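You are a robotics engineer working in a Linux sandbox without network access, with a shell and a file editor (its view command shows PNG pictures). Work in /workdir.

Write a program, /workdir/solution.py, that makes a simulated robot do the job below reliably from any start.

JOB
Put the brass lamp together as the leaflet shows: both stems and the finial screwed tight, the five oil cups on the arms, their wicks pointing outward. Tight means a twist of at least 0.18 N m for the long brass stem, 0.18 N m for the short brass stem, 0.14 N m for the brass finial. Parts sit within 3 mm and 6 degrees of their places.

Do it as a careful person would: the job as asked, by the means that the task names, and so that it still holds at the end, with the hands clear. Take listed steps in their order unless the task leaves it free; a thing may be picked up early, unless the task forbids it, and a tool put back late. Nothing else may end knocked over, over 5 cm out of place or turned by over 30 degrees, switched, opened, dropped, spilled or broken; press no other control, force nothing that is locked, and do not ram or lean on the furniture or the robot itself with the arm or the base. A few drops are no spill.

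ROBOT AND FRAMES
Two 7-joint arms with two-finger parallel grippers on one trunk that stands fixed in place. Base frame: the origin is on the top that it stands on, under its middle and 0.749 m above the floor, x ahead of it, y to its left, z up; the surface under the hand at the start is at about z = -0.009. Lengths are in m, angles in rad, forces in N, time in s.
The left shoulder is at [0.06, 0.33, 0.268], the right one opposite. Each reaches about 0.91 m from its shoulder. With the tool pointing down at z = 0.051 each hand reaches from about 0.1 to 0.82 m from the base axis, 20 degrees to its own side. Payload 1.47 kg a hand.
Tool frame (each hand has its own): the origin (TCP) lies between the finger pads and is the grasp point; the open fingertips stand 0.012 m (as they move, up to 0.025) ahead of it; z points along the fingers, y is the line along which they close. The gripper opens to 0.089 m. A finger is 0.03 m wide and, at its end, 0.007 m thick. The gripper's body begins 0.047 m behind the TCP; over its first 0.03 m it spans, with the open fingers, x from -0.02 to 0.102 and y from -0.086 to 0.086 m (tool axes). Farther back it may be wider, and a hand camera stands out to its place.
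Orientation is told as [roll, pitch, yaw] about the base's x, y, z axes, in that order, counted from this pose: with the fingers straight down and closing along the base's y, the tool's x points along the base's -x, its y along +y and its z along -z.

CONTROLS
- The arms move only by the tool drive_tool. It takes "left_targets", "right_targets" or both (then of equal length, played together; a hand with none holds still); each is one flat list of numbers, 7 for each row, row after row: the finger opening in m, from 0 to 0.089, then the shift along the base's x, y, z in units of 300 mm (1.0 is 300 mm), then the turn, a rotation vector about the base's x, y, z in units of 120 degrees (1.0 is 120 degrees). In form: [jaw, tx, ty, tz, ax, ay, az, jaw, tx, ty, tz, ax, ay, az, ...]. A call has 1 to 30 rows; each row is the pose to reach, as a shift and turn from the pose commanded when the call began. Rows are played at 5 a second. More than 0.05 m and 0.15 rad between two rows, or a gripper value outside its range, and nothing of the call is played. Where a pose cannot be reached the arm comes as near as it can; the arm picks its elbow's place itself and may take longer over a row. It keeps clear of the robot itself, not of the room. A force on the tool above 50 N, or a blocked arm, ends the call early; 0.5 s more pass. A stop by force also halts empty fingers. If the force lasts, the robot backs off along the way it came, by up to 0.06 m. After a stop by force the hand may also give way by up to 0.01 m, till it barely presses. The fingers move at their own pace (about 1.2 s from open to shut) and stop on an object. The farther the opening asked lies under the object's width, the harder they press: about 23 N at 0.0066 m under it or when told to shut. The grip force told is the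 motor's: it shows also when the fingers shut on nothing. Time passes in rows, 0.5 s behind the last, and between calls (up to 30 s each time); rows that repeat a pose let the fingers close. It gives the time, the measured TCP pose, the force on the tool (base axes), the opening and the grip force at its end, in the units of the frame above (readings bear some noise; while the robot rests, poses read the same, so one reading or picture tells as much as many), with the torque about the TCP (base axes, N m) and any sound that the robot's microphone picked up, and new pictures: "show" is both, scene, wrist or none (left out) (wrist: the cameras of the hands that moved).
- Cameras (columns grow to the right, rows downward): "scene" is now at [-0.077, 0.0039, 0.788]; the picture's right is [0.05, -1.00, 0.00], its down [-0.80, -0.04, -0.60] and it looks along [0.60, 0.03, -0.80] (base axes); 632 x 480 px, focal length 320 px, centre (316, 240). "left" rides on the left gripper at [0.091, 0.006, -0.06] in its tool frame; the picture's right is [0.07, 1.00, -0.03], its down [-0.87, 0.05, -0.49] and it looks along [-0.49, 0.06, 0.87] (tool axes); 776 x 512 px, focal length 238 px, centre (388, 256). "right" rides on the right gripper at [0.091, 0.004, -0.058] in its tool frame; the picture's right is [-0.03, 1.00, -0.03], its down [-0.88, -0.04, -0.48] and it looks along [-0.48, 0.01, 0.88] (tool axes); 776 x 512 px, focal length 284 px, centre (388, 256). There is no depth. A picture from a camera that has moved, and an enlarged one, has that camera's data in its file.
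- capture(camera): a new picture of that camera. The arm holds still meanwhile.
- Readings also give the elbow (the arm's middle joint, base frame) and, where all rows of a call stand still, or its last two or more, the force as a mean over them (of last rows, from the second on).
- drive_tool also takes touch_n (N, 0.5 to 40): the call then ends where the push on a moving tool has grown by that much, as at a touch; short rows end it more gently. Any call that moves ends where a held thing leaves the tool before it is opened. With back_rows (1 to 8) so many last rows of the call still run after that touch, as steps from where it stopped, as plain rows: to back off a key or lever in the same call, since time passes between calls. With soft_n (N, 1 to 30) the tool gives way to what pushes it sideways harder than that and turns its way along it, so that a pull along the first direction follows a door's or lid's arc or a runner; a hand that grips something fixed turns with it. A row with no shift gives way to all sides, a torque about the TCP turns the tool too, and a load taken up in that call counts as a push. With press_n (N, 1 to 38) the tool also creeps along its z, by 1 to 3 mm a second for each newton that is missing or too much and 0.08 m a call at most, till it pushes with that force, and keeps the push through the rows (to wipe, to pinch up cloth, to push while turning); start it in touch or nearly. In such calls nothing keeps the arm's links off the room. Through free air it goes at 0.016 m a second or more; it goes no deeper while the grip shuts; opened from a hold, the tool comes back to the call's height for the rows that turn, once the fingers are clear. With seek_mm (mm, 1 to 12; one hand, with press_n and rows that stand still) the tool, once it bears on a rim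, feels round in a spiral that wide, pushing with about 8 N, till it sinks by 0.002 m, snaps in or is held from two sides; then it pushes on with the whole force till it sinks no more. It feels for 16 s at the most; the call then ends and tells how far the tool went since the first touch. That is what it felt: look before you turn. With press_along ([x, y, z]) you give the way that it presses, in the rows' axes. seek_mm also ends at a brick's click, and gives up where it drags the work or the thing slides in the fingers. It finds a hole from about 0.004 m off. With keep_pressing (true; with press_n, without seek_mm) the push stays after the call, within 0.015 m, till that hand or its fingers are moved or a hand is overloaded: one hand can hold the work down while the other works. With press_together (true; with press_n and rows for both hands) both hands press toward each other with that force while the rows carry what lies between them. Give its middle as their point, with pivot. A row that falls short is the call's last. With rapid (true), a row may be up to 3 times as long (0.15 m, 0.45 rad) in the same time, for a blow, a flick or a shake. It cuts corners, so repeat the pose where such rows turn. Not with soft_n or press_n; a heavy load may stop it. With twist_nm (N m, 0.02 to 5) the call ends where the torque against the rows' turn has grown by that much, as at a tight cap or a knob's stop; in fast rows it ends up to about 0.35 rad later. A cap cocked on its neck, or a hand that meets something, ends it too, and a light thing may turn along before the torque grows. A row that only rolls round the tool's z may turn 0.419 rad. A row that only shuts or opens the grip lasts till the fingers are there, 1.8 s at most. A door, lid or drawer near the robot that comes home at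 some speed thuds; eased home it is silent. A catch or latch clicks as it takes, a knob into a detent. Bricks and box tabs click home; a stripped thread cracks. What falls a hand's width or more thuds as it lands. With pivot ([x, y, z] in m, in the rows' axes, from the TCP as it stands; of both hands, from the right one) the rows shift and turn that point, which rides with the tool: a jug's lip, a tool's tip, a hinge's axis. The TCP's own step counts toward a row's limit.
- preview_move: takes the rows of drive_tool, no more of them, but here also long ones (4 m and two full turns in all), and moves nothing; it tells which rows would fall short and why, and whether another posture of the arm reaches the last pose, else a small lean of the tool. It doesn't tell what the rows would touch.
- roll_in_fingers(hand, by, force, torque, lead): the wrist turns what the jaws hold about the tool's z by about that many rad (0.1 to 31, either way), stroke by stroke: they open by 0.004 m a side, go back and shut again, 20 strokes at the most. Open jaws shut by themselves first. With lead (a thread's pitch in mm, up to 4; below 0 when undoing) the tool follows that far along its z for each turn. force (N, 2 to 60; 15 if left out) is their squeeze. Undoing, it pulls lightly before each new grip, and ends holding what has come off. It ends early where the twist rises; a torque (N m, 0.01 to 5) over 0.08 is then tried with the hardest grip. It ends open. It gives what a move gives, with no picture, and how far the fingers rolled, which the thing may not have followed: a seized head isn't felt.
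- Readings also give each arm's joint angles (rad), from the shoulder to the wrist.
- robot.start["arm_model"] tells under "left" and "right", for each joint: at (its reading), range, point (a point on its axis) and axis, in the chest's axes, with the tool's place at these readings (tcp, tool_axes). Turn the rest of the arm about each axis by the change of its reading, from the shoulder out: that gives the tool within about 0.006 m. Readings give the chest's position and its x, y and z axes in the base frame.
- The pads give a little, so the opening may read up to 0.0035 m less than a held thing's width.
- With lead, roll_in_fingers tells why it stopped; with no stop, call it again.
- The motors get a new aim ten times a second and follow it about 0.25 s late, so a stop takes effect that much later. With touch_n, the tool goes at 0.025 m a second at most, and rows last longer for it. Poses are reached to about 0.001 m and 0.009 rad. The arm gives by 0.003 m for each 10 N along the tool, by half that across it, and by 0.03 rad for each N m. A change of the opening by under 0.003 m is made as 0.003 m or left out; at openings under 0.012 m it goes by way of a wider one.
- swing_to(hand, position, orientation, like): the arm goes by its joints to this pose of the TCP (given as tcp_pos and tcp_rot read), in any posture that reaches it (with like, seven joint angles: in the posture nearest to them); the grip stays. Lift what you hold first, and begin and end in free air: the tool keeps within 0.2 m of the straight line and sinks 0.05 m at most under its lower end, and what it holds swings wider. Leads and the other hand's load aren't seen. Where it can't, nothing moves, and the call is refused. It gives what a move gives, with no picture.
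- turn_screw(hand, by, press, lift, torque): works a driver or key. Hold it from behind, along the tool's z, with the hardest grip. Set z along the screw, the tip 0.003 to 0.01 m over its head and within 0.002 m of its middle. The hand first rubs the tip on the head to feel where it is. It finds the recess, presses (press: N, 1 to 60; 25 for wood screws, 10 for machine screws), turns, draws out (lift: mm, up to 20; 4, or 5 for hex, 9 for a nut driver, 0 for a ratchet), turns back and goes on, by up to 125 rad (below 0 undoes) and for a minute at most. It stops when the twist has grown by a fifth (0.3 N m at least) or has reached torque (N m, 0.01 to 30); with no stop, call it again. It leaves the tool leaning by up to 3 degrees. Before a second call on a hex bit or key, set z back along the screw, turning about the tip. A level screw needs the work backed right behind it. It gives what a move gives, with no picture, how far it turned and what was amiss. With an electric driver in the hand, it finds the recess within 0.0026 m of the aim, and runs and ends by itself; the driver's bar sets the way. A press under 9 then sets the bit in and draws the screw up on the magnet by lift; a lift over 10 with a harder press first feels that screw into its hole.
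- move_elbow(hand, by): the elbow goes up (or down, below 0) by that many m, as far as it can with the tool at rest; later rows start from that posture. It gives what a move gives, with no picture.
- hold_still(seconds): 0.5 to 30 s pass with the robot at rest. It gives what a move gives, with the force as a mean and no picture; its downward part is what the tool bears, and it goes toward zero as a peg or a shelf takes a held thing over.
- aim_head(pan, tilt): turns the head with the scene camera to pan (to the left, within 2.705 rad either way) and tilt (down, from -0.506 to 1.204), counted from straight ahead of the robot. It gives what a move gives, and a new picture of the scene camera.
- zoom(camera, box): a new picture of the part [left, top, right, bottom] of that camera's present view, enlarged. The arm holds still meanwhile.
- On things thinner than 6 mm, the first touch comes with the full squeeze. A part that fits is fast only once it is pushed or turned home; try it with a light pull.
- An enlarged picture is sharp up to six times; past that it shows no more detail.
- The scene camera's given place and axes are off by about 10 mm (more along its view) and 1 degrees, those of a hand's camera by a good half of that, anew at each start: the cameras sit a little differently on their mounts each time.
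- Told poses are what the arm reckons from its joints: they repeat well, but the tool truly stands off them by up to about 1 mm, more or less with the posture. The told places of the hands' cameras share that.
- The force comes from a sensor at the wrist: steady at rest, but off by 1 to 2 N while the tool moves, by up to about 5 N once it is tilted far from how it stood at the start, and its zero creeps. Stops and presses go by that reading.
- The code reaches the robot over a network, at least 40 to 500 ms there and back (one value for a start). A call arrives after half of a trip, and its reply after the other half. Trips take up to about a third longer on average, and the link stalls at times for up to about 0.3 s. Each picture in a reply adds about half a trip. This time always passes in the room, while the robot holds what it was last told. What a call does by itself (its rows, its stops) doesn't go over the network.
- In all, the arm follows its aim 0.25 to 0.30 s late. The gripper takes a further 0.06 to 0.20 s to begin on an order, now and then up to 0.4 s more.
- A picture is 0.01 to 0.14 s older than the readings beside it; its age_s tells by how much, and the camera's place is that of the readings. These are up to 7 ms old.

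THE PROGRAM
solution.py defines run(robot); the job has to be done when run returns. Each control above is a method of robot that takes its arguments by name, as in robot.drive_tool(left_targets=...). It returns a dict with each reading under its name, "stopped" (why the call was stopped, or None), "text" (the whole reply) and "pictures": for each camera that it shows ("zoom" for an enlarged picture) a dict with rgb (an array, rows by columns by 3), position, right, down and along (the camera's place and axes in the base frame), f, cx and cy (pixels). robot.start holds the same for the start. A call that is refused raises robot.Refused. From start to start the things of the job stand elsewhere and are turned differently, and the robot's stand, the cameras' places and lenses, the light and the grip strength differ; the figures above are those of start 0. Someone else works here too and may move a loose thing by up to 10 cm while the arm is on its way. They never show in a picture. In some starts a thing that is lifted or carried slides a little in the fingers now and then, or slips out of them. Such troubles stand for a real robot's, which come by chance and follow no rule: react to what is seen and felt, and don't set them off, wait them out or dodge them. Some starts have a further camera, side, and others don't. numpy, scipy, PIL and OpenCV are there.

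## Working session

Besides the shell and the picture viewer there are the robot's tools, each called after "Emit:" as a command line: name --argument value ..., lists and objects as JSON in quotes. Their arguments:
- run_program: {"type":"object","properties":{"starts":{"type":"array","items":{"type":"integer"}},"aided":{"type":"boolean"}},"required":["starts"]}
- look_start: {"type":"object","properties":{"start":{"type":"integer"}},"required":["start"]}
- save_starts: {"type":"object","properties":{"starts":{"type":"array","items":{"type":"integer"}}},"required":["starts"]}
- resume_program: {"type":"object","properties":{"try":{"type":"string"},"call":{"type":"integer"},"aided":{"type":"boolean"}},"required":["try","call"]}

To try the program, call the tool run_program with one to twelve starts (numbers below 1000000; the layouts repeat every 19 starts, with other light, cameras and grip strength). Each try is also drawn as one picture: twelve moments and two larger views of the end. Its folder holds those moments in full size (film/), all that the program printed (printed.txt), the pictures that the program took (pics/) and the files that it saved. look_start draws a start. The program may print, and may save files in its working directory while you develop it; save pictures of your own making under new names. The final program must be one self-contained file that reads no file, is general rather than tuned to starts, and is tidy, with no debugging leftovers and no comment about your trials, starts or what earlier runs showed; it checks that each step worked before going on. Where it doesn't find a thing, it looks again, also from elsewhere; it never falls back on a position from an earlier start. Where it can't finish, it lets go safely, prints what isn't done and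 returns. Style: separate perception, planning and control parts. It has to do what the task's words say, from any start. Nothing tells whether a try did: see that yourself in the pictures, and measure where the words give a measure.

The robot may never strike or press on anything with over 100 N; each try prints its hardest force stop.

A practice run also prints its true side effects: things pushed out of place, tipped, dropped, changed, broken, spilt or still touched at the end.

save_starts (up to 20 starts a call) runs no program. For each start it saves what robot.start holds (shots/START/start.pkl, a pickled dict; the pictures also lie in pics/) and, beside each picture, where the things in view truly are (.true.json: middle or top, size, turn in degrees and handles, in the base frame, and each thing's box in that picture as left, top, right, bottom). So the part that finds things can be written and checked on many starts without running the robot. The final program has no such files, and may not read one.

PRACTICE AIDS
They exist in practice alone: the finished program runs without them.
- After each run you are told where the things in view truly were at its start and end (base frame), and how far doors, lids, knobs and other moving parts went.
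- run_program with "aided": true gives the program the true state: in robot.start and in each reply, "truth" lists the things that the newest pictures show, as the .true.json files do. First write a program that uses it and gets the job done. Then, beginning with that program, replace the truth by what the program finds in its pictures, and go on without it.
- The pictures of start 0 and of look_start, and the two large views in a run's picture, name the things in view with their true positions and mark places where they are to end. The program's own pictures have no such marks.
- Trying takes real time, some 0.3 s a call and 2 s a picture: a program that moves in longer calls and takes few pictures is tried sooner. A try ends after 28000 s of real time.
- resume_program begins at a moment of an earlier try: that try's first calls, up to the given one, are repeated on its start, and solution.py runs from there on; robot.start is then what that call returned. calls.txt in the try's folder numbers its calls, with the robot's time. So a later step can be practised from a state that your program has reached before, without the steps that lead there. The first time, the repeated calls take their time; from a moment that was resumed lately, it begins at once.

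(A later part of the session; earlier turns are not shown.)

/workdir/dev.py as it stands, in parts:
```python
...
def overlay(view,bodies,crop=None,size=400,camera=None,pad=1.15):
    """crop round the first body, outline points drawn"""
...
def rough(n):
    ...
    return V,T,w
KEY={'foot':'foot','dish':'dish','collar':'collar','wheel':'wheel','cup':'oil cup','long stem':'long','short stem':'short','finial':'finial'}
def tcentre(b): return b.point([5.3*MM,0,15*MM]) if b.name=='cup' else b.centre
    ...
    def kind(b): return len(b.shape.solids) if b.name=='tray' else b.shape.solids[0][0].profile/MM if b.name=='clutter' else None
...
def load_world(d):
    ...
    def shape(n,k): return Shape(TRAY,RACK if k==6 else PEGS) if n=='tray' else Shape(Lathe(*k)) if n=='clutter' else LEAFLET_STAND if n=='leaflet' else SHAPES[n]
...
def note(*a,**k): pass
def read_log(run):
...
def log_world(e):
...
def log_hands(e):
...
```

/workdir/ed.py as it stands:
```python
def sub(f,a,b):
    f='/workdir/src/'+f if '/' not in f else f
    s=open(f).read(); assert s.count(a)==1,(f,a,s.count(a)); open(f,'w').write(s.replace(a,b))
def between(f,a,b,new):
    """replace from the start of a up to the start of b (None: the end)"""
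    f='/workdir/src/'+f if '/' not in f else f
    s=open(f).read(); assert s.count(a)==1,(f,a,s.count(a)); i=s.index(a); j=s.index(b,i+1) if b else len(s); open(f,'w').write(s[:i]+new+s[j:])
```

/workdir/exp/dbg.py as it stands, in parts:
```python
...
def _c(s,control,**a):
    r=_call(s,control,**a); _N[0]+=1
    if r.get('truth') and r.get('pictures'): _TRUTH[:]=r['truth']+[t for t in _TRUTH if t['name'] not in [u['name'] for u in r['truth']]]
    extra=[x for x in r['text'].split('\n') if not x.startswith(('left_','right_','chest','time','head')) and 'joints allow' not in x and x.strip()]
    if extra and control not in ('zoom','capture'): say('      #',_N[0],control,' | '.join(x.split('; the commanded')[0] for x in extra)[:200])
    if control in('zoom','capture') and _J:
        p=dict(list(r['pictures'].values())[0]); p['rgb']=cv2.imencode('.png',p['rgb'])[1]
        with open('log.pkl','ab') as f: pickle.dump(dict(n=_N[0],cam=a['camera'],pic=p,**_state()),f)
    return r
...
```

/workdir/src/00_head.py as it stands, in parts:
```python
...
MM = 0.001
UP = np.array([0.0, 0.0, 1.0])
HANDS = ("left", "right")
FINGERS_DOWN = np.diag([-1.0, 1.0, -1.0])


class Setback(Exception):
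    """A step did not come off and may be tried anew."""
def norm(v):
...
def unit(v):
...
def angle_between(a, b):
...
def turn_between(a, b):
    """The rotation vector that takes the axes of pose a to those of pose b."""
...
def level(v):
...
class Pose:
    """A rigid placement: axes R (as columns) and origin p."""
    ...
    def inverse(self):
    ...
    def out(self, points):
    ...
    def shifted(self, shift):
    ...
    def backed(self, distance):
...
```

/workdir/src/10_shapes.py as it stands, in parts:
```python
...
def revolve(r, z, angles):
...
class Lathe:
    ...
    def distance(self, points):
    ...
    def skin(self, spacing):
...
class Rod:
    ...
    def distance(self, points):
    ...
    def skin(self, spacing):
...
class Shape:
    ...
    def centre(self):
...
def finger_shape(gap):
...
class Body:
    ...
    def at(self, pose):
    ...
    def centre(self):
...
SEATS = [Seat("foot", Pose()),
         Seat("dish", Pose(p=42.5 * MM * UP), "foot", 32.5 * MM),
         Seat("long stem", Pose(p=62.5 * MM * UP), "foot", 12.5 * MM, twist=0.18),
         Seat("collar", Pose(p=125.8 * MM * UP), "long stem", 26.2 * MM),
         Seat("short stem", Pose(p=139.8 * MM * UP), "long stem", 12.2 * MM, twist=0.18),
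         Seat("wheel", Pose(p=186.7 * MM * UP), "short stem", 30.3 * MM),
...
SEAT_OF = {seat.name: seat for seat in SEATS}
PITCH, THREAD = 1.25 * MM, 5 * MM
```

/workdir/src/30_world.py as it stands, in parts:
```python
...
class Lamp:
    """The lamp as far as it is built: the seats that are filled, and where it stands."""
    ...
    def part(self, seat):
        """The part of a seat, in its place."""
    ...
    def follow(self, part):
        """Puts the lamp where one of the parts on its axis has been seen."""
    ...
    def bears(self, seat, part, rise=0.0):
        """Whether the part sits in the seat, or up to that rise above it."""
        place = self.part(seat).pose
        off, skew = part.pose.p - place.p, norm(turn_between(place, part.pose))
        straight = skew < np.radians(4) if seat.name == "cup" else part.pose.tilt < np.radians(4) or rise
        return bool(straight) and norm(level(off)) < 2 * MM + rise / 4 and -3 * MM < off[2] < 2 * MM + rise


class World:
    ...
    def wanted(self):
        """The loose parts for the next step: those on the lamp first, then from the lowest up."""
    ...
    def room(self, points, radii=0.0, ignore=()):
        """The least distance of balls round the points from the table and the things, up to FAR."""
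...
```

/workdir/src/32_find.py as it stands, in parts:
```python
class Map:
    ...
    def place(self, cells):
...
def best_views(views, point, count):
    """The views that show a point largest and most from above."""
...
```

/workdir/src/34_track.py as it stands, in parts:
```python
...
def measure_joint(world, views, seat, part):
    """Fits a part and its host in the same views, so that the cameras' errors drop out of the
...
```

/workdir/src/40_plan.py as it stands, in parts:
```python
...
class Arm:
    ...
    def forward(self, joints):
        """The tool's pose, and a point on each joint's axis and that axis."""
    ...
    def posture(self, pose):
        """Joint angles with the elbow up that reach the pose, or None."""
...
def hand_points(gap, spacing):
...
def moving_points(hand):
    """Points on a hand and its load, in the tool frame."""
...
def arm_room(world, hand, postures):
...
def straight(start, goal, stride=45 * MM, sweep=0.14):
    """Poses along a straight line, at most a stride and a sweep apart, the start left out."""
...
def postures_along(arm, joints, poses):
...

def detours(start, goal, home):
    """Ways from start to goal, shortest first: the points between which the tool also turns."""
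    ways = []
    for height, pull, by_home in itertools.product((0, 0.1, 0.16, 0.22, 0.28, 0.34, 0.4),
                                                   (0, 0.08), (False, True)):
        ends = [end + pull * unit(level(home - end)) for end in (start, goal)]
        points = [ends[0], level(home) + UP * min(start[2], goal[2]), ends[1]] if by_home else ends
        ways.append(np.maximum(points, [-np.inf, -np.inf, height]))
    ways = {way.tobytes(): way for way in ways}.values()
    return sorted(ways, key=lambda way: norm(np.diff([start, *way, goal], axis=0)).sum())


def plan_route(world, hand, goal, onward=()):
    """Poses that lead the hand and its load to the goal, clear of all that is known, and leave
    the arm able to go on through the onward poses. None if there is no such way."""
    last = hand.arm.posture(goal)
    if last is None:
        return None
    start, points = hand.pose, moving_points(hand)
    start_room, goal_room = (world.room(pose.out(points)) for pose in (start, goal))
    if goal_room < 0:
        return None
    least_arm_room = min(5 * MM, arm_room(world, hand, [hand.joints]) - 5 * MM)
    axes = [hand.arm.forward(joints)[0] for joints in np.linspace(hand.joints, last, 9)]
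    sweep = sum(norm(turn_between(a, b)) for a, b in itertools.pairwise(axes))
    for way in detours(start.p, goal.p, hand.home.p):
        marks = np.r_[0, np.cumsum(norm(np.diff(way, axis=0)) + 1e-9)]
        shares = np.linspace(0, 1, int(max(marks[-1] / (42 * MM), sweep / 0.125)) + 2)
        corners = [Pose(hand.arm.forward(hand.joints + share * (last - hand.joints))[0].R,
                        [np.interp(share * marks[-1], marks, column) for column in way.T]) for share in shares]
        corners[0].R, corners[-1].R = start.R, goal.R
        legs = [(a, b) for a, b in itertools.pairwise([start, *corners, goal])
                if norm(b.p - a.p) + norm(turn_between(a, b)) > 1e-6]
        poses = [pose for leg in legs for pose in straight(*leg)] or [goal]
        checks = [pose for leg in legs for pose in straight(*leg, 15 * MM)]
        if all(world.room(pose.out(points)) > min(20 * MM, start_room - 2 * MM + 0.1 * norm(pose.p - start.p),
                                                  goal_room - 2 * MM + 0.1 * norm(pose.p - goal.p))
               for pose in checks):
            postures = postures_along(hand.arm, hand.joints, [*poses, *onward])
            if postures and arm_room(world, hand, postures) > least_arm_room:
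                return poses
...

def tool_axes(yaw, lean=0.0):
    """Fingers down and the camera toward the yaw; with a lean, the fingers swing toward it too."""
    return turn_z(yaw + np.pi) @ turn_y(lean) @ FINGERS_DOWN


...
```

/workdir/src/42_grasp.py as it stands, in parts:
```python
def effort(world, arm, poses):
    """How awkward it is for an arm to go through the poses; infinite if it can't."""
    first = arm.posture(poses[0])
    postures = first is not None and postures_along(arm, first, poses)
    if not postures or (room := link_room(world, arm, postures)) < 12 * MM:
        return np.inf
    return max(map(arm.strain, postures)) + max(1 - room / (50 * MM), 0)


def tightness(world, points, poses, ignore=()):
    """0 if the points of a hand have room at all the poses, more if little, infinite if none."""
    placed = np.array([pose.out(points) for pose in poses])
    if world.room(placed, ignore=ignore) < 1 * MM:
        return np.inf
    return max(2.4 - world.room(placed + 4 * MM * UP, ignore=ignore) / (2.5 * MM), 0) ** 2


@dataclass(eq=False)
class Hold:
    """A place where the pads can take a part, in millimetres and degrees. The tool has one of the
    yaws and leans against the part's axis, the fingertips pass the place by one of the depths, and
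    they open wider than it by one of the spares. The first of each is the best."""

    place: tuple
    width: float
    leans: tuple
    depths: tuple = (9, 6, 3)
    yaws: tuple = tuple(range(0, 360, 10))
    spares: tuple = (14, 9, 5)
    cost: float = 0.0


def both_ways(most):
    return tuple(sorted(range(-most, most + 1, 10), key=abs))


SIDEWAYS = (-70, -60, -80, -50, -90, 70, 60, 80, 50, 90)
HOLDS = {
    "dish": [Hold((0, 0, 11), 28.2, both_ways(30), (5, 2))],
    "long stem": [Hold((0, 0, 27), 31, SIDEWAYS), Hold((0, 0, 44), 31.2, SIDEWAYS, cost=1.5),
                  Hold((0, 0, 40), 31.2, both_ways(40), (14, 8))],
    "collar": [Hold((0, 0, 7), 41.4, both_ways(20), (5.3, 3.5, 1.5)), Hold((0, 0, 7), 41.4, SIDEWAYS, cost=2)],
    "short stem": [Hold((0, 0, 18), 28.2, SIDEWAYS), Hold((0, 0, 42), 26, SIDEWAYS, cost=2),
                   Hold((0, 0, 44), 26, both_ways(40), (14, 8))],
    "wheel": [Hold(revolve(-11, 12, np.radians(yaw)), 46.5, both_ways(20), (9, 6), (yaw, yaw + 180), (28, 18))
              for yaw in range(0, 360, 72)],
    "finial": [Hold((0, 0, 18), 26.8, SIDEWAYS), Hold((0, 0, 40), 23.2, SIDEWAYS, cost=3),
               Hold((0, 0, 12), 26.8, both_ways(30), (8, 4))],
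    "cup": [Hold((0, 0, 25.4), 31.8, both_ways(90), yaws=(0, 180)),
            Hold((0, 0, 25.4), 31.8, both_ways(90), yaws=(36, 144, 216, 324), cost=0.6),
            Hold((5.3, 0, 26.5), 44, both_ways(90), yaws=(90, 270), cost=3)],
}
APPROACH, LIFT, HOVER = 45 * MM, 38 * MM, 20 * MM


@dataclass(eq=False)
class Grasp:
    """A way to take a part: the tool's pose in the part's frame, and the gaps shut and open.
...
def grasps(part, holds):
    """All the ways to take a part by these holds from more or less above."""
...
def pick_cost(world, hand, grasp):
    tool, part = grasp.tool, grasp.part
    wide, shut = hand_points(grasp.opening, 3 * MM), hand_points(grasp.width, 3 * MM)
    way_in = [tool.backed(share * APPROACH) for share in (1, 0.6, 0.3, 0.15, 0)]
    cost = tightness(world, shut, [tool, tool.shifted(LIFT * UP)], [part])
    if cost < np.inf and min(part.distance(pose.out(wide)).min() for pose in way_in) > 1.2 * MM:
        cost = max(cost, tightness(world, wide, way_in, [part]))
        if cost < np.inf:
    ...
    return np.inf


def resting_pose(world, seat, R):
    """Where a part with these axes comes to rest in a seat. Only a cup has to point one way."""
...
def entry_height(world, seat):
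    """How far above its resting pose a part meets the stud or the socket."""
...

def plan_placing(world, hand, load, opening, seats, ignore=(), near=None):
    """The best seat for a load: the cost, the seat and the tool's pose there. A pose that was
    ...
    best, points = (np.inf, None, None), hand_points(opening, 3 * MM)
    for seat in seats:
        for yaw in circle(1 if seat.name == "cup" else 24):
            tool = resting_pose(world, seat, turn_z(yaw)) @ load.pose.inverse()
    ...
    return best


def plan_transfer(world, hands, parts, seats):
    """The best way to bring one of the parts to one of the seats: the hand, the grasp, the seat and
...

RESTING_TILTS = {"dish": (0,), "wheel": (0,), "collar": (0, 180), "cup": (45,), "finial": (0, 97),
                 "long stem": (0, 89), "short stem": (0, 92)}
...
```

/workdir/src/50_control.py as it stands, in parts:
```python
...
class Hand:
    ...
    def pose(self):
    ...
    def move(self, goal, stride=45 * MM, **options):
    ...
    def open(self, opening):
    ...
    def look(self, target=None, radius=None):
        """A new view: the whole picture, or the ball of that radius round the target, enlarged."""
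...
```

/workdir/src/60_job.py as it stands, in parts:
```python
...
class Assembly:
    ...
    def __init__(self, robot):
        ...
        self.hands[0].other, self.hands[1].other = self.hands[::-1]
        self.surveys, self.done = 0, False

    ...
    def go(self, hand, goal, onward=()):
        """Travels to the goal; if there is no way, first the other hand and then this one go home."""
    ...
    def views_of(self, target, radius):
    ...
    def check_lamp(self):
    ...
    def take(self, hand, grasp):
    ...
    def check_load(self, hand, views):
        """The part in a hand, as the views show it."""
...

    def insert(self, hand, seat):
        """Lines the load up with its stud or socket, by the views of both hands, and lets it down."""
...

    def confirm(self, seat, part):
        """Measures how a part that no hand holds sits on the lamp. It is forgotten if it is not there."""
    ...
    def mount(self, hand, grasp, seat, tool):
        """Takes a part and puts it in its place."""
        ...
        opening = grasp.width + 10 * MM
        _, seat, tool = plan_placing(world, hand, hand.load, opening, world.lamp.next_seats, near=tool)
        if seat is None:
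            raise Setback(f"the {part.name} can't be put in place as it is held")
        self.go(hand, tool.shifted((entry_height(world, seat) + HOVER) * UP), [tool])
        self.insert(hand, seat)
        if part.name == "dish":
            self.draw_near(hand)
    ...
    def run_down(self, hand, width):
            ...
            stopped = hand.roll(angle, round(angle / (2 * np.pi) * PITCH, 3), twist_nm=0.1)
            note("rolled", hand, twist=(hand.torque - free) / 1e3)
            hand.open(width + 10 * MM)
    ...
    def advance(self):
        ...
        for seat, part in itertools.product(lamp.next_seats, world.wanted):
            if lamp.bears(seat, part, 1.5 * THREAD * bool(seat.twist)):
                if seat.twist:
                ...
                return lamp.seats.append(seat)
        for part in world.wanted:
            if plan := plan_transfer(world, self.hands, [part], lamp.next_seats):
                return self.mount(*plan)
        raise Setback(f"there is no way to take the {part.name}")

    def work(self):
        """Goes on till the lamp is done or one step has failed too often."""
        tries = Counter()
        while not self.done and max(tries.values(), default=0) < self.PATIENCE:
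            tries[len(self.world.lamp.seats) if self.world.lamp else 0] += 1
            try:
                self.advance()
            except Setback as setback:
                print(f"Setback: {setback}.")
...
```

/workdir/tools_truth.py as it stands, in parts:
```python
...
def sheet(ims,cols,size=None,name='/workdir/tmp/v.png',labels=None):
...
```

```bash
cd /workdir && python - <<'P'
from ed import *
sub('exp/dbg.py',"'time','head'))","'time','head','stops so far'))")
P
for s in 22 29 4 6; do echo == $s; grep -E "joint|does not go" runs/018_start$s/notes.txt | grep -B1 "does not go" | grep joint | sed 's/.*<//' | cut -c1-140; done; grep -B7 -A2 "passed its limit" runs/018_start29/notes.txt | cut -c1-200; sed -n '/kind=finial/,$p' runs/018_start13/notes.txt | head -8 | cut -c1-200;  sed -n '233,245p' runs/018_start13/calls.txt
```

```text
== 22
finial s0.74 t0.1 T[488  25 211] t0 y-110 e[-0.5  1.1  0.1]> off=[0.12 0.13 2.62] turn=[-0.09 -0.1   0.  ]
finial s0.70 t0.3 T[482  23 211] t0 y-39 e[-0.5  0.9  0.1]> off=[0.23 0.06 2.61] turn=[-0.09 -0.29 -0.  ]
finial s0.74 t0.1 T[475 -55 211] t0 y-7 e[-0.4  0.9  0.1]> off=[0.08 0.19 2.62] turn=[0.03 0.08 0.  ]
finial s0.72 t0.2 T[475 -99 211] t0 y15 e[-1.   0.7  0.1]> off=[0.07 0.04 2.59] turn=[-0.15 -0.05 -0.  ]
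finial s0.72 t0.3 T[ 473 -115  211] t0 y-11 e[-0.7  1.2  0. ]> off=[ 0.16 -0.    2.56] turn=[-0.21 -0.27  0.  ]
== 29
finial s0.68 t0.4 T[571  22 246] t0 y-59 e[ 0.  -0.6 -0.5]> off=[0.18 0.1  4.91] turn=[ 0.41  0.13 -0.  ]
finial s0.76 t0.3 T[565  15 246] t0 y-35 e[ 0.4  0.4 -0.4]> off=[ 0.46 -0.01  5.04] turn=[-0.23 -0.22 -0.  ]
finial s0.63 t0.5 T[558   8 246] t0 y-31 e[ 0.1 -1.2 -0.6]> off=[0.13 0.14 4.76] turn=[0.07 0.52 0.  ]
finial s0.69 t0.3 T[552  -3 246] t0 y-31 e[ 0.1  0.1 -0.3]> off=[0.21 0.1  5.03] turn=[-0.23 -0.15 -0.  ]
finial s0.70 t0.4 T[539 -19 246] t0 y25 e[ 0.4  0.8 -0.1]> off=[0.56 0.35 5.16] turn=[ 0.24 -0.35  0.  ]
== 4
finial s0.66 t0.1 T[514   2 239] t0 y-167 e[0.7 0.8 0. ]> off=[0.41 0.08 2.56] turn=[ 0.1  -0.06  0.  ]
finial s0.70 t0.3 T[510  -3 239] t0 y-126 e[-0.5  0.6 -0. ]> off=[ 0.14 -0.04  2.44] turn=[ 0.17 -0.26  0.  ]
finial s0.68 t0.4 T[501 -59 239] t0 y-129 e[-0.6  1.2  0.1]> off=[ 0.27 -0.11  2.45] turn=[ 0.18 -0.36  0.  ]
== 6
finial s0.71 t0.1 T[498  29 242] t0 y-120 e[0.  0.9 0.2]> off=[-0.01 -0.18  3.46] turn=[-0.08 -0.01  0.  ]
      # 495 drive_tool stopped in row 7 (right hand): the force on the tool changed by as much as was asked
 497   786 load    r p[547.6  14.9 243.3] F[-0.1 -0.4 -0.1] g27.4/25 <finial s0.71 t0.4 T[565  16 246] t0 y-33 e[-0.3 -0.3 -0.6]> moved=[ 0.5  -0.71 -0.35]
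 497   786 joint   r p[547.6  14.9 243.3] F[-0.1 -0.4 -0.1] g27.4/25 <finial s0.71 t0.8 T[565  16 246] t0 y-33 e[-0.1 -0.2 -0.3]> off=[ 0.59 -0.1   5.08] turn=[-0.5  -0.64 -0.  ]
 501   789 load    r p[545.5  15.2 249.5] F[-0.9  0.3 -1.3] g27.4/25 <finial s0.73 t0.4 T[563  16 252] t1 y-33 e[-0.4  0.  -0.6]> moved=[ 0.44  0.07 -0.22]
 501   789 joint   r p[545.5  15.2 249.5] F[-0.9  0.3 -1.3] g27.4/25 <finial s0.73 t0.4 T[563  16 252] t1 y-33 e[ 0.   0.2 -0.2]> off=[-1.48  0.69 11.17] turn=[ 0.41 -0.15  0.  ]
 504   791 load    r p[545.3  14.2 249.3] F[-0.6  0.  -1.3] g27.4/25 <finial s0.74 t0.4 T[563  15 252] t1 y-33 e[-0.4 -0.3 -0.5]> moved=[ 0.2  -0.52 -0.37]
 504   791 joint   r p[545.3  14.2 249.3] F[-0.6  0.  -1.3] g27.4/25 <finial s0.74 t0.4 T[563  15 252] t1 y-33 e[-0.1 -0.1 -0.3]> off=[-1.49 -0.65 11.1 ] turn=[0.38 0.02 0.  ]
      # 505 drive_tool stops so far: 1, the hardest at 50 N | stopped in row 5 (right hand): the force on the tool passed its limit at 50 N (the readings are from after the stop)
 507   793 load    r p[545.8  14.2 245.4] F[-0.7  0.1 -1.8] g27.4/25 <finial s0.71 t2.6 T[562  15 248] t3 y-32 e[-0.2 -0.6 -0.4]> moved=[ 0.62  0.47 -0.89]
 507   793 joint   r p[545.8  14.2 245.4] F[-0.7  0.1 -1.8] g27.4/25 <finial s0.72 t2.7 T[562  15 248] t3 y-32 e[ 0.1 -0.3 -0.1]> off=[-0.92  0.23  7.29] turn=[ 2.44 -1.26  0.  ]
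 233   426 plan    l p[589.6  83.8 257.7] F[ 0.4  0.5 -0.3] g56.8/0 kind=finial(-90, 6) place=[ 0.  0. 18.]
 240   451 SETBACK why=the left hand finds no way
 240   451 plan    l p[459.6 360.2 320.2] F[ 0.5  0.6 -0.4] g40.7/0 kind=finial(-90, 6) place=[ 0.  0. 18.]
 244   464 SETBACK why=the left hand finds no way
 244   464 plan    l p[461.  359.8 319.7] F[ 0.3  0.6 -0.4] g40.7/0 kind=finial(-90, 6) place=[ 0.  0. 18.]
 248   477 SETBACK why=the left hand finds no way
 248   477 plan    l p[459.5 359.5 319.5] F[ 0.2  0.6 -0.4] g40.7/0 kind=finial(-90, 6) place=[ 0.  0. 18.]
 252   489 SETBACK why=the left hand finds no way
233 426.8 s zoom
234 435.3 s drive_tool
235 437.6 s drive_tool
236 438.6 s drive_tool
237 440.0 s swing_to
238 442.4 s swing_to
239 445.9 s drive_tool
240 451.1 s drive_tool
241 456.5 s drive_tool
242 457.5 s drive_tool
243 462.0 s drive_tool
244 463.9 s drive_tool
245 469.4 s drive_tool
```

```bash
cd /workdir && for s in 22 13 29 4 5 6; do echo -n "$s: "; grep -E "confirm <(long|short)|rolled" runs/018_start$s/notes.txt | sed -E 's/.*rolled.*/R/; s/.*off=\[ *[-0-9.]+ +[-0-9.]+ +([-0-9.]+) *\].*/\1/' | tr '\n' ' '; echo; done
cat > tmp/q1.py <<'P'
exec(open('/workdir/dev.py').read())
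L=read_log('018_start13'); e=L[233]; w=log_world(e); H=log_hands(e)
wh=[b for b in w.loose if b.name=='wheel'][0]; w.loose.remove(wh); w.lamp.follow(wh); w.lamp.seats.append(SEAT_OF['wheel'])
h,g,seat,tool=plan_transfer(w,H,w.wanted,w.lamp.next_seats)
print(h.name,g.tool.p,g.tool.z,g.part.pose.z,h.arm.posture(g.tool),pick_cost(w,h,g))
for x in H:
    x.link.readings[x.name+'_tcp_pos']=x.home.p; x.link.readings[x.name+'_tcp_rot']=[0,0,np.pi]; x.link.readings[x.name+'_joint angles']=x.arm.posture(x.home)
h.jaw=g.opening; h.link.readings[h.name+'_finger_gap']=g.opening
print(plan_route(w,h,g.tool.backed(APPROACH),[g.tool,g.tool.shifted(LIFT*UP)]))
for z in np.arange(0,.3,.03):
    p=g.tool.backed(APPROACH).shifted(z*UP); j=h.arm.posture(p); print(round(z,2),round(w.room(p.out(moving_points(h))),3),j is not None and arm_room(w,h,[j]))
P
python tmp/q1.py
```

```text
22: 3.89 4.03 R R R R 0.37 3.88 4.06 R R R R 0.39 
13: 4.67 5.14 R R R R 0.79 4.46 5. R R R R 0.88 
29: 4.43 4.4 R R R R 0.47 4.54 4.45 R R R R 0.6 
4: 3.94 3.82 R R R 0.77 3.86 4.08 R R R 0.73 
5: 5.37 5.47 R R R R R 0.72 5.1 5.12 R R R R 0.61 
6: 5.6 4.94 R R R R 1.08 5.6 5.53 5.11 R R R R 0.66 
left [ 0.585  -0.0344  0.0275] [-0.1719  0.1267 -0.9769] [ 0.9475  0.2925 -0.1288] [ 0.6086  1.0268  0.0003  1.0253 -0.0062  1.3046 -2.2426] 0.5024039937518685
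None
0.0 0.026 0.048167572696332844
0.03 0.017 0.049860659302556024
0.06 0.007 0.05025668367003912
0.09 0.015 0.04785376474285531
0.12 0.025 False
0.15 0.029 False
0.18 0.04 False
0.21 0.06 False
0.24 0.06 False
0.27 0.06 False
```

```bash
cd /workdir && cat >> dev.py <<'P'
def why(w,H,part,holds=None,seats=None):
    seats=seats or w.lamp.next_seats
    for h in H:
        ok={}; c=Counter()
        for g in grasps(part,holds or HOLDS[part.name]):
            t=tightness(w,hand_points(g.opening,3*MM),[g.tool],[part])
            if t==np.inf: c['tight']+=1; continue
            if g.kind in ok and part.name!='cup': continue
            if pick_cost(w,h,g)==np.inf: c['pick']+=1; continue
            c['picked']+=1; ok[g.kind if part.name!='cup' else g]=plan_placing(w,h,part.at(g.pose.inverse()),g.width+.01,seats,[part])[0]
        print(h.name,dict(c),'placeable',sum(v<np.inf for v in ok.values()),[(k[0].place[2],k[1],k[2]) for k in ok if isinstance(k,tuple)][:12])
def plan_view(w,centre,half=.15,size=500,extra=()):
    im=np.full((size,size,3),255,np.uint8); k=size/2/half
    P=[(b.skin(2*MM),(200,150,0) if b.shape.brass else (150,60,60)) for b in w.bodies if b.name!='leaflet']+[(p,(0,0,255)) for p in extra]
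    A=np.vstack([np.c_[p,np.tile(c,(len(p),1))] for p,c in P]); A=A[np.argsort(A[:,2])]
    for x,y,z,*c in A:
        u,v=int(size/2-(y-centre[1])*k),int(size/2-(x-centre[0])*k)
        if 0<=u<size and 0<=v<size: im[v:v+3,u:u+3]=(np.array(c)*min(1.25,.5+(z-w.table)*25)).clip(0,255)
    return im
P
cat > tmp/q1.py <<'P'
exec(open('/workdir/dev.py').read())
L=read_log('018_start5'); e=L[max(L)]; w=log_world(e); H=log_hands(e)
wh=[b for b in w.loose if b.name=='wheel'][0]; w.loose.remove(wh); w.lamp.follow(wh); w.lamp.seats.append(SEAT_OF['wheel'])
why(w,H,w.wanted[0]); ims=[plan_view(w,w.wanted[0].centre)]
for n,name in ((0,'short stem'),(0,'finial'),(27,'long stem'),(30,'wheel'),(30,'cup'),(31,'cup')):
    w=load_world(n); foot=[b for b in w.loose if b.name=='foot'][0]; w.lamp=Lamp(foot); i=[s.name for s in SEATS].index(name)
    w.lamp.seats=SEATS[:i]; w.loose=[b for b in w.loose if b.name not in [s.name for s in SEATS[:i]]]
    p=min(w.wanted,key=lambda b:b.centre[2]-.01*b.pose.tilt); print(n,name,p.centre,foot.pose.p); why(w,H,p); ims.append(plan_view(w,p.centre))
sheet(ims,4,400)
P
rm -f tmp/v.png; python tmp/q1.py
```

```text
left {'tight': 2776, 'pick': 8} placeable 0 []
right {'tight': 2776, 'pick': 8} placeable 0 []
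0 short stem [ 0.5314 -0.1202  0.0073] [ 0.5457  0.0814 -0.0088]
left {'tight': 3096} placeable 0 []
right {'tight': 3096} placeable 0 []
0 finial [ 0.6896 -0.0635  0.0068] [ 0.5457  0.0814 -0.0088]
left {'tight': 2986, 'pick': 2} placeable 0 []
right {'tight': 2986, 'pick': 2} placeable 0 []
27 long stem [ 0.4915 -0.0035  0.0087] [ 0.528   0.1342 -0.007 ]
left {'tight': 3168} placeable 0 []
right {'tight': 3168} placeable 0 []
30 wheel [0.4896 0.4986 0.0101] [ 0.5742  0.096  -0.0038]
left {'pick': 100, 'tight': 100} placeable 0 []
right {'pick': 100, 'tight': 100} placeable 0 []
30 cup [0.3345 0.2883 0.0184] [ 0.5742  0.096  -0.0038]
left {'tight': 486} placeable 0 []
right {'tight': 486} placeable 0 []
31 cup [0.3607 0.3002 0.0075] [ 0.4645 -0.039  -0.0057]
left {'tight': 830, 'pick': 70, 'picked': 18} placeable 0 []
right {'tight': 830, 'pick': 82, 'picked': 6} placeable 0 []
```

View /workdir/tmp/v.png

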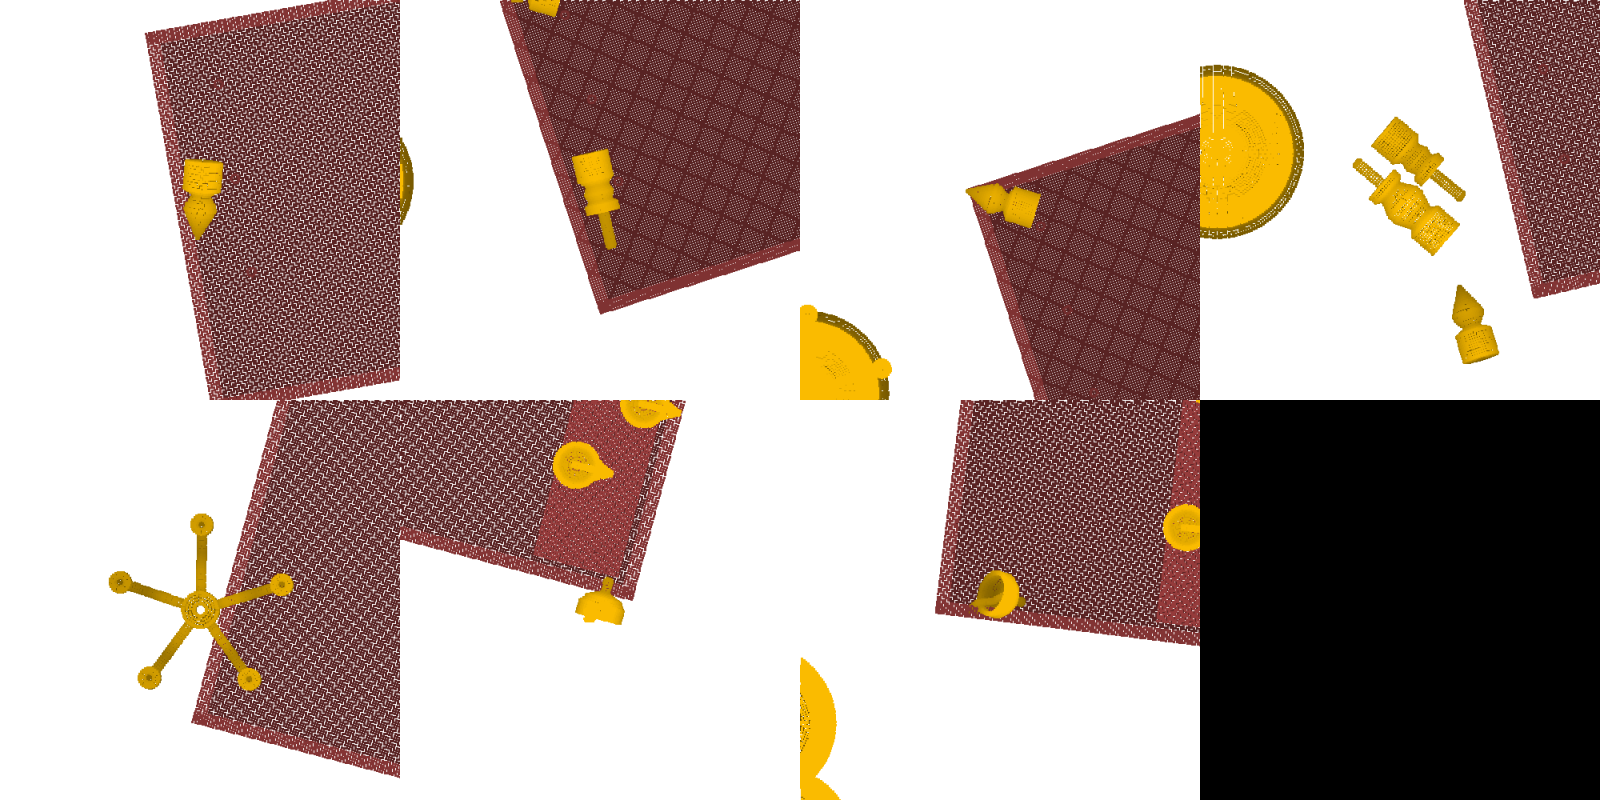

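```bash
cd /workdir && python - <<'P'
from ed import *
between('40_plan.py','def detours(','def tool_axes','''def detours(start, goal, home):
    """Ways from start to goal, as the points between which the tool also turns: first the plain ones
    over the top of things, then some by chance, each lot the shortest first."""
    def length(way):
        return norm(np.diff([start, *way, goal], axis=0)).sum()

    ways = []
    for height, pull, by_home in itertools.product((0, 0.1, 0.16, 0.22, 0.28, 0.34, 0.4),
                                                   (0, 0.08), (False, True)):
        ends = [end + pull * unit(level(home - end)) for end in (start, goal)]
        points = [ends[0], level(home) + UP * min(start[2], goal[2]), ends[1]] if by_home else ends
        ways.append(np.maximum(points, [-np.inf, -np.inf, height]))
    yield from sorted({way.tobytes(): way for way in ways}.values(), key=length)
    offsets = CHANCE.uniform((-0.2, -0.2, -0.03), (0.1, 0.2, 0.25), (500, 3, 3)) * CHANCE.random((500, 3, 1))
    yield from sorted(offsets + [start, (start + goal + home) / 3, goal], key=length)


def keeps_clear(world, points, legs, wanted_room):
    """Whether points of the tool keep the room that is wanted, all along the straight legs."""
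    skip = 0
    for pose in (pose for leg in legs for pose in straight(*leg, 3 * MM, 0.02)):
        if (skip := skip - 1) < 0:
            room, wanted = world.room(pose.out(points)), wanted_room(pose.p)
            if room < wanted:
                return False
            skip = (room - wanted / 2) // (5 * MM)
    return True


def plan_route(world, hand, goal, onward=()):
    """Poses that lead the hand and its load to the goal, clear of all that is known, and leave
    the arm able to go on through the onward poses. None if there is no such way."""
    def wanted_room(place):
        return min(20 * MM, start_room - MM + 0.1 * norm(place - start.p), goal_room - MM + 0.1 * norm(place - goal.p))

    start, points, last = hand.pose, moving_points(hand), hand.arm.posture(goal)
    start_room, goal_room = (world.room(pose.out(points)) for pose in (start, goal))
    least_arm_room = min(5 * MM, arm_room(world, hand, [hand.joints]) - 5 * MM)
    if last is None or goal_room < 0 or arm_room(world, hand, [last]) < least_arm_room:
        return None
    axes = [hand.arm.forward(joints)[0] for joints in np.linspace(hand.joints, last, 101)]
    sweep = sum(norm(turn_between(a, b)) for a, b in itertools.pairwise(axes))
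    axes[0], axes[-1] = start, goal
    for way in detours(start.p, goal.p, hand.home.p):
        marks = np.r_[0, np.cumsum(norm(np.diff(way, axis=0)) + 1e-9)]
        shares = np.linspace(0, 1, int(max(marks[-1] / (42 * MM), sweep / 0.11)) + 2)
        corners = [Pose(axes[round(100 * share)].R, [np.interp(share * marks[-1], marks, column) for column in way.T])
                   for share in shares]
        legs = [(a, b) for a, b in itertools.pairwise([start, *corners, goal])
                if norm(b.p - a.p) + norm(turn_between(a, b)) > 1e-6]
        if keeps_clear(world, points, legs, wanted_room):
            poses = [pose for leg in legs for pose in straight(*leg)] or [goal]
            postures = postures_along(hand.arm, hand.joints, [*poses, *onward])
            if postures and arm_room(world, hand, postures) > least_arm_room:
                return poses
    return None


''')
sub('00_head.py','FINGERS_DOWN = np.diag([-1.0, 1.0, -1.0])\n','FINGERS_DOWN = np.diag([-1.0, 1.0, -1.0])\nCHANCE = np.random.default_rng(0)\n')
between('42_grasp.py','@dataclass(eq=False)\nclass Hold','APPROACH, LIFT','''@dataclass(eq=False)
class Hold:
    """A place where the pads can take a part, in millimetres and degrees. The tool has one of the
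    yaws and leans against the part's axis, the fingertips pass the place by one of the depths, and
    they open wider than it by one of the spares. The first of each is the best."""

    place: tuple
    width: float
    leans: tuple
    depths: tuple = (9, 6, 3.5, 1.5)
    yaws: tuple = tuple(range(0, 360, 10))
    spares: tuple = (14, 9, 5)
    cost: float = 0.0


def both_ways(most):
    return tuple(sorted(range(-most, most + 1, 10), key=abs))


def along_axis(width, costs):
    """Holds from the side, at heights along a part's axis that are the dearer the farther from its weight."""
    leans = (-70, -60, -80, -50, -90, 70, 60, 80, 50, 90, -83, 97)
    return [Hold((0, 0, height), width, leans, cost=cost) for height, cost in costs.items()]


HOLDS = {
    "dish": [Hold((0, 0, 11), 28.2, both_ways(30), (5, 2))],
    "long stem": [*along_axis(31, {27: 0, 44: 1.5, 18: 2.5, 8: 4}), Hold((0, 0, 40), 31.2, both_ways(40), (14, 8))],
    "collar": [Hold((0, 0, 7), 41.4, both_ways(20), (5.3, 3.5, 1.5, -1)), *along_axis(41.4, {7: 2})],
    "short stem": [*along_axis(28.2, {18: 0, 8: 2}), *along_axis(26, {42: 3}),
                   Hold((0, 0, 44), 26, both_ways(40), (14, 8))],
    "wheel": [Hold(revolve(-11, 12, np.radians(yaw)), 46.5, both_ways(20), (9, 6, 3.5), (yaw, yaw + 180), (28, 18))
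              for yaw in range(0, 360, 72)],
    "finial": [*along_axis(26.8, {17: 0, 8: 3}), *along_axis(23.2, {40: 4}),
               Hold((0, 0, 12), 26.8, both_ways(30), (8, 4, -2))],
    "cup": [Hold((0, 0, 25.4), 31.8, both_ways(90), yaws=(0, 180)),
            Hold((0, 0, 25.4), 31.8, both_ways(90), yaws=(36, 144, 216, 324), cost=0.6),
            Hold((5.3, 0, 26.5), 44, both_ways(90), yaws=(90, 270), cost=3)],
}
# Holds that serve only to lay a part down elsewhere.
MAKESHIFTS = {
    "long stem": along_axis(28.2, {58: 5, 70: 6}),
    "short stem": along_axis(26, {54: 5}),
    "cup": [Hold((0, 0, 25.4), 31.8, both_ways(180)[19:], yaws=(0, 180, 36, 144, 216, 324)),
            Hold((0, 0, 4), 5.8, both_ways(180)[:26:-1], (5, 3), cost=2)],
}
''')
sub('42_grasp.py','''    cost = tightness(world, shut, [tool, tool.shifted(LIFT * UP)], [part])
''','''    if world.room(tool.out(finger_shape(round(grasp.opening, 3)).skin(8 * MM)), ignore=[part]) < CLEARANCE:
        return np.inf
    cost = tightness(world, shut, [tool, tool.shifted(LIFT * UP)], [part])
''')
sub('42_grasp.py','''    if world.room(placed, ignore=ignore) < 1 * MM:''','''    if world.room(placed, ignore=ignore) < CLEARANCE:''')
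sub('42_grasp.py','APPROACH, LIFT, HOVER = 45 * MM, 38 * MM, 20 * MM\n','')
sub('42_grasp.py','def effort(','APPROACH, LIFT, HOVER, CLEARANCE = 45 * MM, 38 * MM, 20 * MM, 1 * MM\n\n\ndef effort(')
between('42_grasp.py','def plan_transfer','RESTING_TILTS','''def ranked_grasps(hands, part, holds, failures):
    """Costs, hands and grasps, the likeliest first. What is like a try that has failed comes later."""
    options = [(grasp.cost + 4 * norm(part.centre - hand.home.p)
                + sum(2 for other, tool in failures if other is hand and norm(turn_between(tool, grasp.tool)) < 0.6),
                hand, grasp) for grasp in grasps(part, holds) for hand in hands]
    return sorted(options, key=lambda option: option[0])


def plan_transfer(world, hands, part, failures):
    """The best way to bring a part to a free seat: the hand, the grasp, the seat and the tool's
    pose there. None if there is no way."""
    least, best, placings = np.inf, None, {}
    for cost, hand, grasp in ranked_grasps(hands, part, HOLDS[part.name], failures):
        if cost > least - 0.1:
            break
        key = hand, grasp.kind, part.name == "cup" and grasp.pose.R.tobytes()
        if cost + placings.get(key, (0,))[0] < least and (cost := cost + pick_cost(world, hand, grasp)) < least:
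            if key not in placings:
                load = part.at(grasp.pose.inverse())
                placings[key] = plan_placing(world, hand, load, grasp.width + 10 * MM, [part])
            if cost + placings[key][0] < least:
                least, best = cost + placings[key][0], (hand, grasp, *placings[key][1:])
    return best


def plan_shifting(world, hands, part, failures):
    """A hand and a grasp to lift a part that lies badly, or else one of its neighbours. None if there is none."""
    for body in sorted(world.loose, key=lambda body: norm(body.centre - part.centre)):
        if norm(body.centre - part.centre) > body.radius + part.radius + 30 * MM:
            continue
        least, best = np.inf, None
        for cost, hand, grasp in ranked_grasps(hands, body, HOLDS[body.name] + MAKESHIFTS.get(body.name, []), failures):
            if cost < least - 0.1 and (cost := cost + pick_cost(world, hand, grasp)) < least:
                least, best = cost, (hand, grasp)
        if best:
            return best
    return None


''')
sub('42_grasp.py','def plan_placing(world, hand, load, opening, seats, ignore=(), near=None):','def plan_placing(world, hand, load, opening, ignore=(), near=None):')
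sub('42_grasp.py','    for seat in seats:\n','    for seat in world.lamp.next_seats:\n')
sub('10_shapes.py','PITCH, THREAD = 1.25 * MM, 5 * MM','PITCH, THREAD = 1.25 * MM, 2.5 * MM')
sub('60_job.py','opening, world.lamp.next_seats, near=tool)','opening, near=tool)')
sub('/workdir/dev.py','g.width+.01,seats,[part])','g.width+.01,[part])')
between('60_job.py','    def insert(','    def confirm','''    def measure_load(self, hand, seat):
        """The pose of a load near its seat, and the pose in which it would rest there."""
        views = self.views_of(hand.pose.out(hand.load.pose.p), max(hand.load.radius + 5 * MM, 45 * MM))
        part = self.check_load(hand, views)
        if not measure_joint(self.world, views, seat, part):
            self.check_lamp()
            if not measure_joint(self.world, views, seat, part):
                raise Setback(f"the place of the {seat.name} is not in sight")
        hand.load = part.at(hand.pose.inverse() @ part.pose)
        rest = resting_pose(self.world, seat, part.pose.R)
        note("joint", hand, part, off=part.pose.p - rest.p, turn=np.degrees(turn_between(rest, part.pose)) / 1e3)
        return part.pose, rest

    def insert(self, hand, seat):
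        """Lines the load up with its stud or socket, by the views of both hands, and lets it down.
        A part with a thread is down when it is felt to bear on that."""
        entry, slack, misses, touched = entry_height(self.world, seat), 0.5 * MM, 0, False
        for _ in range(20):
            pose, rest = self.measure_load(hand, seat)
            height, aside = (pose.p - rest.p)[2], norm(level(pose.p - rest.p))
            entered = aside < np.interp(entry - height, (0.5 * MM, 4 * MM), (0.8 * MM, 2 * MM), left=0)
            if entered and (height < 1.5 * MM or seat.twist and touched):
                return
            if entered:
                hand.move(rest.shifted(height * UP) @ hand.load.pose.inverse())
                touched = hand.move(hand.pose.shifted(-height * UP), MM, touch_n=6)
                continue
            if height < entry + 1.5 * MM:
                hand.move(hand.pose.shifted((entry + 4 * MM - height) * UP), 5 * MM)
                misses, slack = misses + 1, 0.5 * MM
            over = rest.shifted(revolve(0.5 * MM * (misses > 1), entry + 4 * MM, 2.4 * misses))
            if max(norm((over.p - pose.p) * (1, 1, 0.3)), 0.04 * norm(turn_between(over, pose))) > slack:
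                hand.move(over @ hand.load.pose.inverse(), 8 * MM)
                slack, touched = min(slack + 0.12 * MM, MM), False
            else:
                touched = hand.move(hand.pose.shifted(-height * UP), 1.3 * MM, touch_n=3)
        raise Setback(f"the {seat.name} does not go into its place")

''')
sub('60_job.py','''        self.go(hand, tool.shifted((entry_height(world, seat) + HOVER) * UP), [tool])
        self.insert(hand, seat)
''','''        above = tool.shifted((entry_height(world, seat) + HOVER) * UP)
        self.go(hand, above, [tool])
        try:
            self.insert(hand, seat)
        except Setback:
            hand.move(hand.pose.shifted((above.p - hand.pose.p) * UP), 5 * MM)
            raise
''')
sub('60_job.py','''            if lamp.bears(seat, part, 1.5 * THREAD * bool(seat.twist)):''','''            if lamp.bears(seat, part, seat.entry * bool(seat.twist)):''')
sub('30_world.py','2 * MM + rise / 4','2 * MM + rise / 6')
between('60_job.py','        for part in world.wanted:\n            if plan','    def work','''        for part in world.wanted:
            if plan := plan_transfer(world, self.hands, part, self.failures):
                self.failures.append((plan[0], plan[1].tool))
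                self.mount(*plan)
                return self.failures.clear()
            if plan := plan_shifting(world, self.hands, part, self.failures):
                self.failures.append((plan[0], plan[1].tool))
                note("shift", plan[0], kind=plan[1].part.name + str(plan[1].kind[1:]))
                return self.take(*plan)
        world.loose.remove(part)
        raise Setback(f"there is no way to take the {part.name}")

''')
sub('60_job.py','self.surveys, self.done = 0, False','self.surveys, self.failures, self.done = 0, [], False')
sub('60_job.py','''            note("rolled", hand, twist=(hand.torque - free) / 1e3)''','''            note("rolled", hand, twist=(hand.torque - free) / 1e3, angle=angle / 1e3)
            note("height", None, self.world.wanted[0]) if hand.other.look(hand.pose.p, 0.04) else 0''')
P
cat > tmp/q1.py <<'P'
exec(open('/workdir/dev.py').read())
def show(w,H,p):
    t=time.time(); r=plan_transfer(w,H,p,[]); k='direct'
    if not r: r=plan_shifting(w,H,p,[]); k='shift'
    if not r: print('   NO PLAN',time.time()-t); return
    h,g=r[:2]; print('   %s %-10s %s h%.0f lean %d depth %.1f spare %.0f slant %.0f roll %.0f cost %.1f pick %.1f %.1fs'%(k,g.part.name,h.name,g.kind[0].place[2],g.kind[1],g.kind[2],(g.opening-g.width)*1e3,np.degrees(angle_between(g.tool.z,-UP)),np.degrees(np.arcsin(g.tool.R[2,1])),g.cost,pick_cost(w,h,g),time.time()-t))
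L=read_log('018_start5'); e=L[max(L)]; w=log_world(e); H=log_hands(e)
wh=[b for b in w.loose if b.name=='wheel'][0]; w.loose.remove(wh); w.lamp.follow(wh); w.lamp.seats.append(SEAT_OF['wheel'])
show(w,H,w.wanted[0])
for n,name in ((0,'short stem'),(0,'finial'),(27,'long stem'),(30,'wheel'),(30,'cup'),(31,'cup')):
    w=load_world(n); foot=[b for b in w.loose if b.name=='foot'][0]; w.lamp=Lamp(foot); i=[s.name for s in SEATS].index(name)
    w.lamp.seats=SEATS[:i]; w.loose=[b for b in w.loose if b.name not in [s.name for s in SEATS[:i]]]
    p=min(w.wanted,key=lambda b:b.centre[2]-.01*b.pose.tilt); print(n,name,round(np.degrees(p.pose.tilt)),[(b.name,round(float(b.distance(p.centre))*1e3)) for b in w.fixtures if b.distance(p.centre)<.1]); show(w,H,p)
P
python tmp/q1.py
```

```text
   direct finial     right h40 lean 97 depth 1.5 spare 14 slant 11 roll 11 cost 12.2 pick 0.9 6.1s
0 short stem 92 [('tray', 12)]
   direct short stem right h18 lean -90 depth 1.5 spare 14 slant 2 roll 0 cost 6.2 pick 0.1 1.3s
0 finial 90 [('tray', 8)]
   NO PLAN 11.76518726348877
27 long stem 89 [('tray', 81)]
   direct long stem  right h18 lean 80 depth 6.0 spare 5 slant 9 roll 0 cost 7.0 pick 1.1 7.8s
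30 wheel 3 [('tray', 17)]
   direct wheel      left h12 lean -20 depth 3.5 spare 28 slant 23 roll -2 cost 3.4 pick 0.0 0.8s
30 cup 91 [('tray', 10), ('leaflet', 75)]
   NO PLAN 1.5918965339660645
31 cup 54 [('tray', 7)]
   shift cup        left h25 lean -50 depth 3.5 spare 14 slant 6 roll 5 cost 5.1 pick 0.0 4.4s
```

```bash
cd /workdir && cat > tmp/q2.py <<'P'
exec(open('/workdir/dev.py').read())
ims=[]
for n,name in ((0,'finial'),(30,'cup')):
    V,T,w0=rough(n); w=load_world(n); p=min([b for b in w.loose if b.name==name],key=lambda b:b.centre[2]-.01*b.pose.tilt)
    print(p.pose.R[2],p.lowest-w.table,p.skin(.003)[:,2].max()-w.table)
    for v in best_views(V,p.centre,3): ims.append(overlay(v,[p],(p.centre,.05),400))
sheet(ims,3,400)
P
rm -f tmp/v.png; python tmp/q2.py
```

```text
[-1.      0.0013  0.0063] 0.0032637360022136803 0.0281900093655719
[ 0.9557 -0.2939 -0.0184] -0.0005534161353814462 0.043058330570361
```

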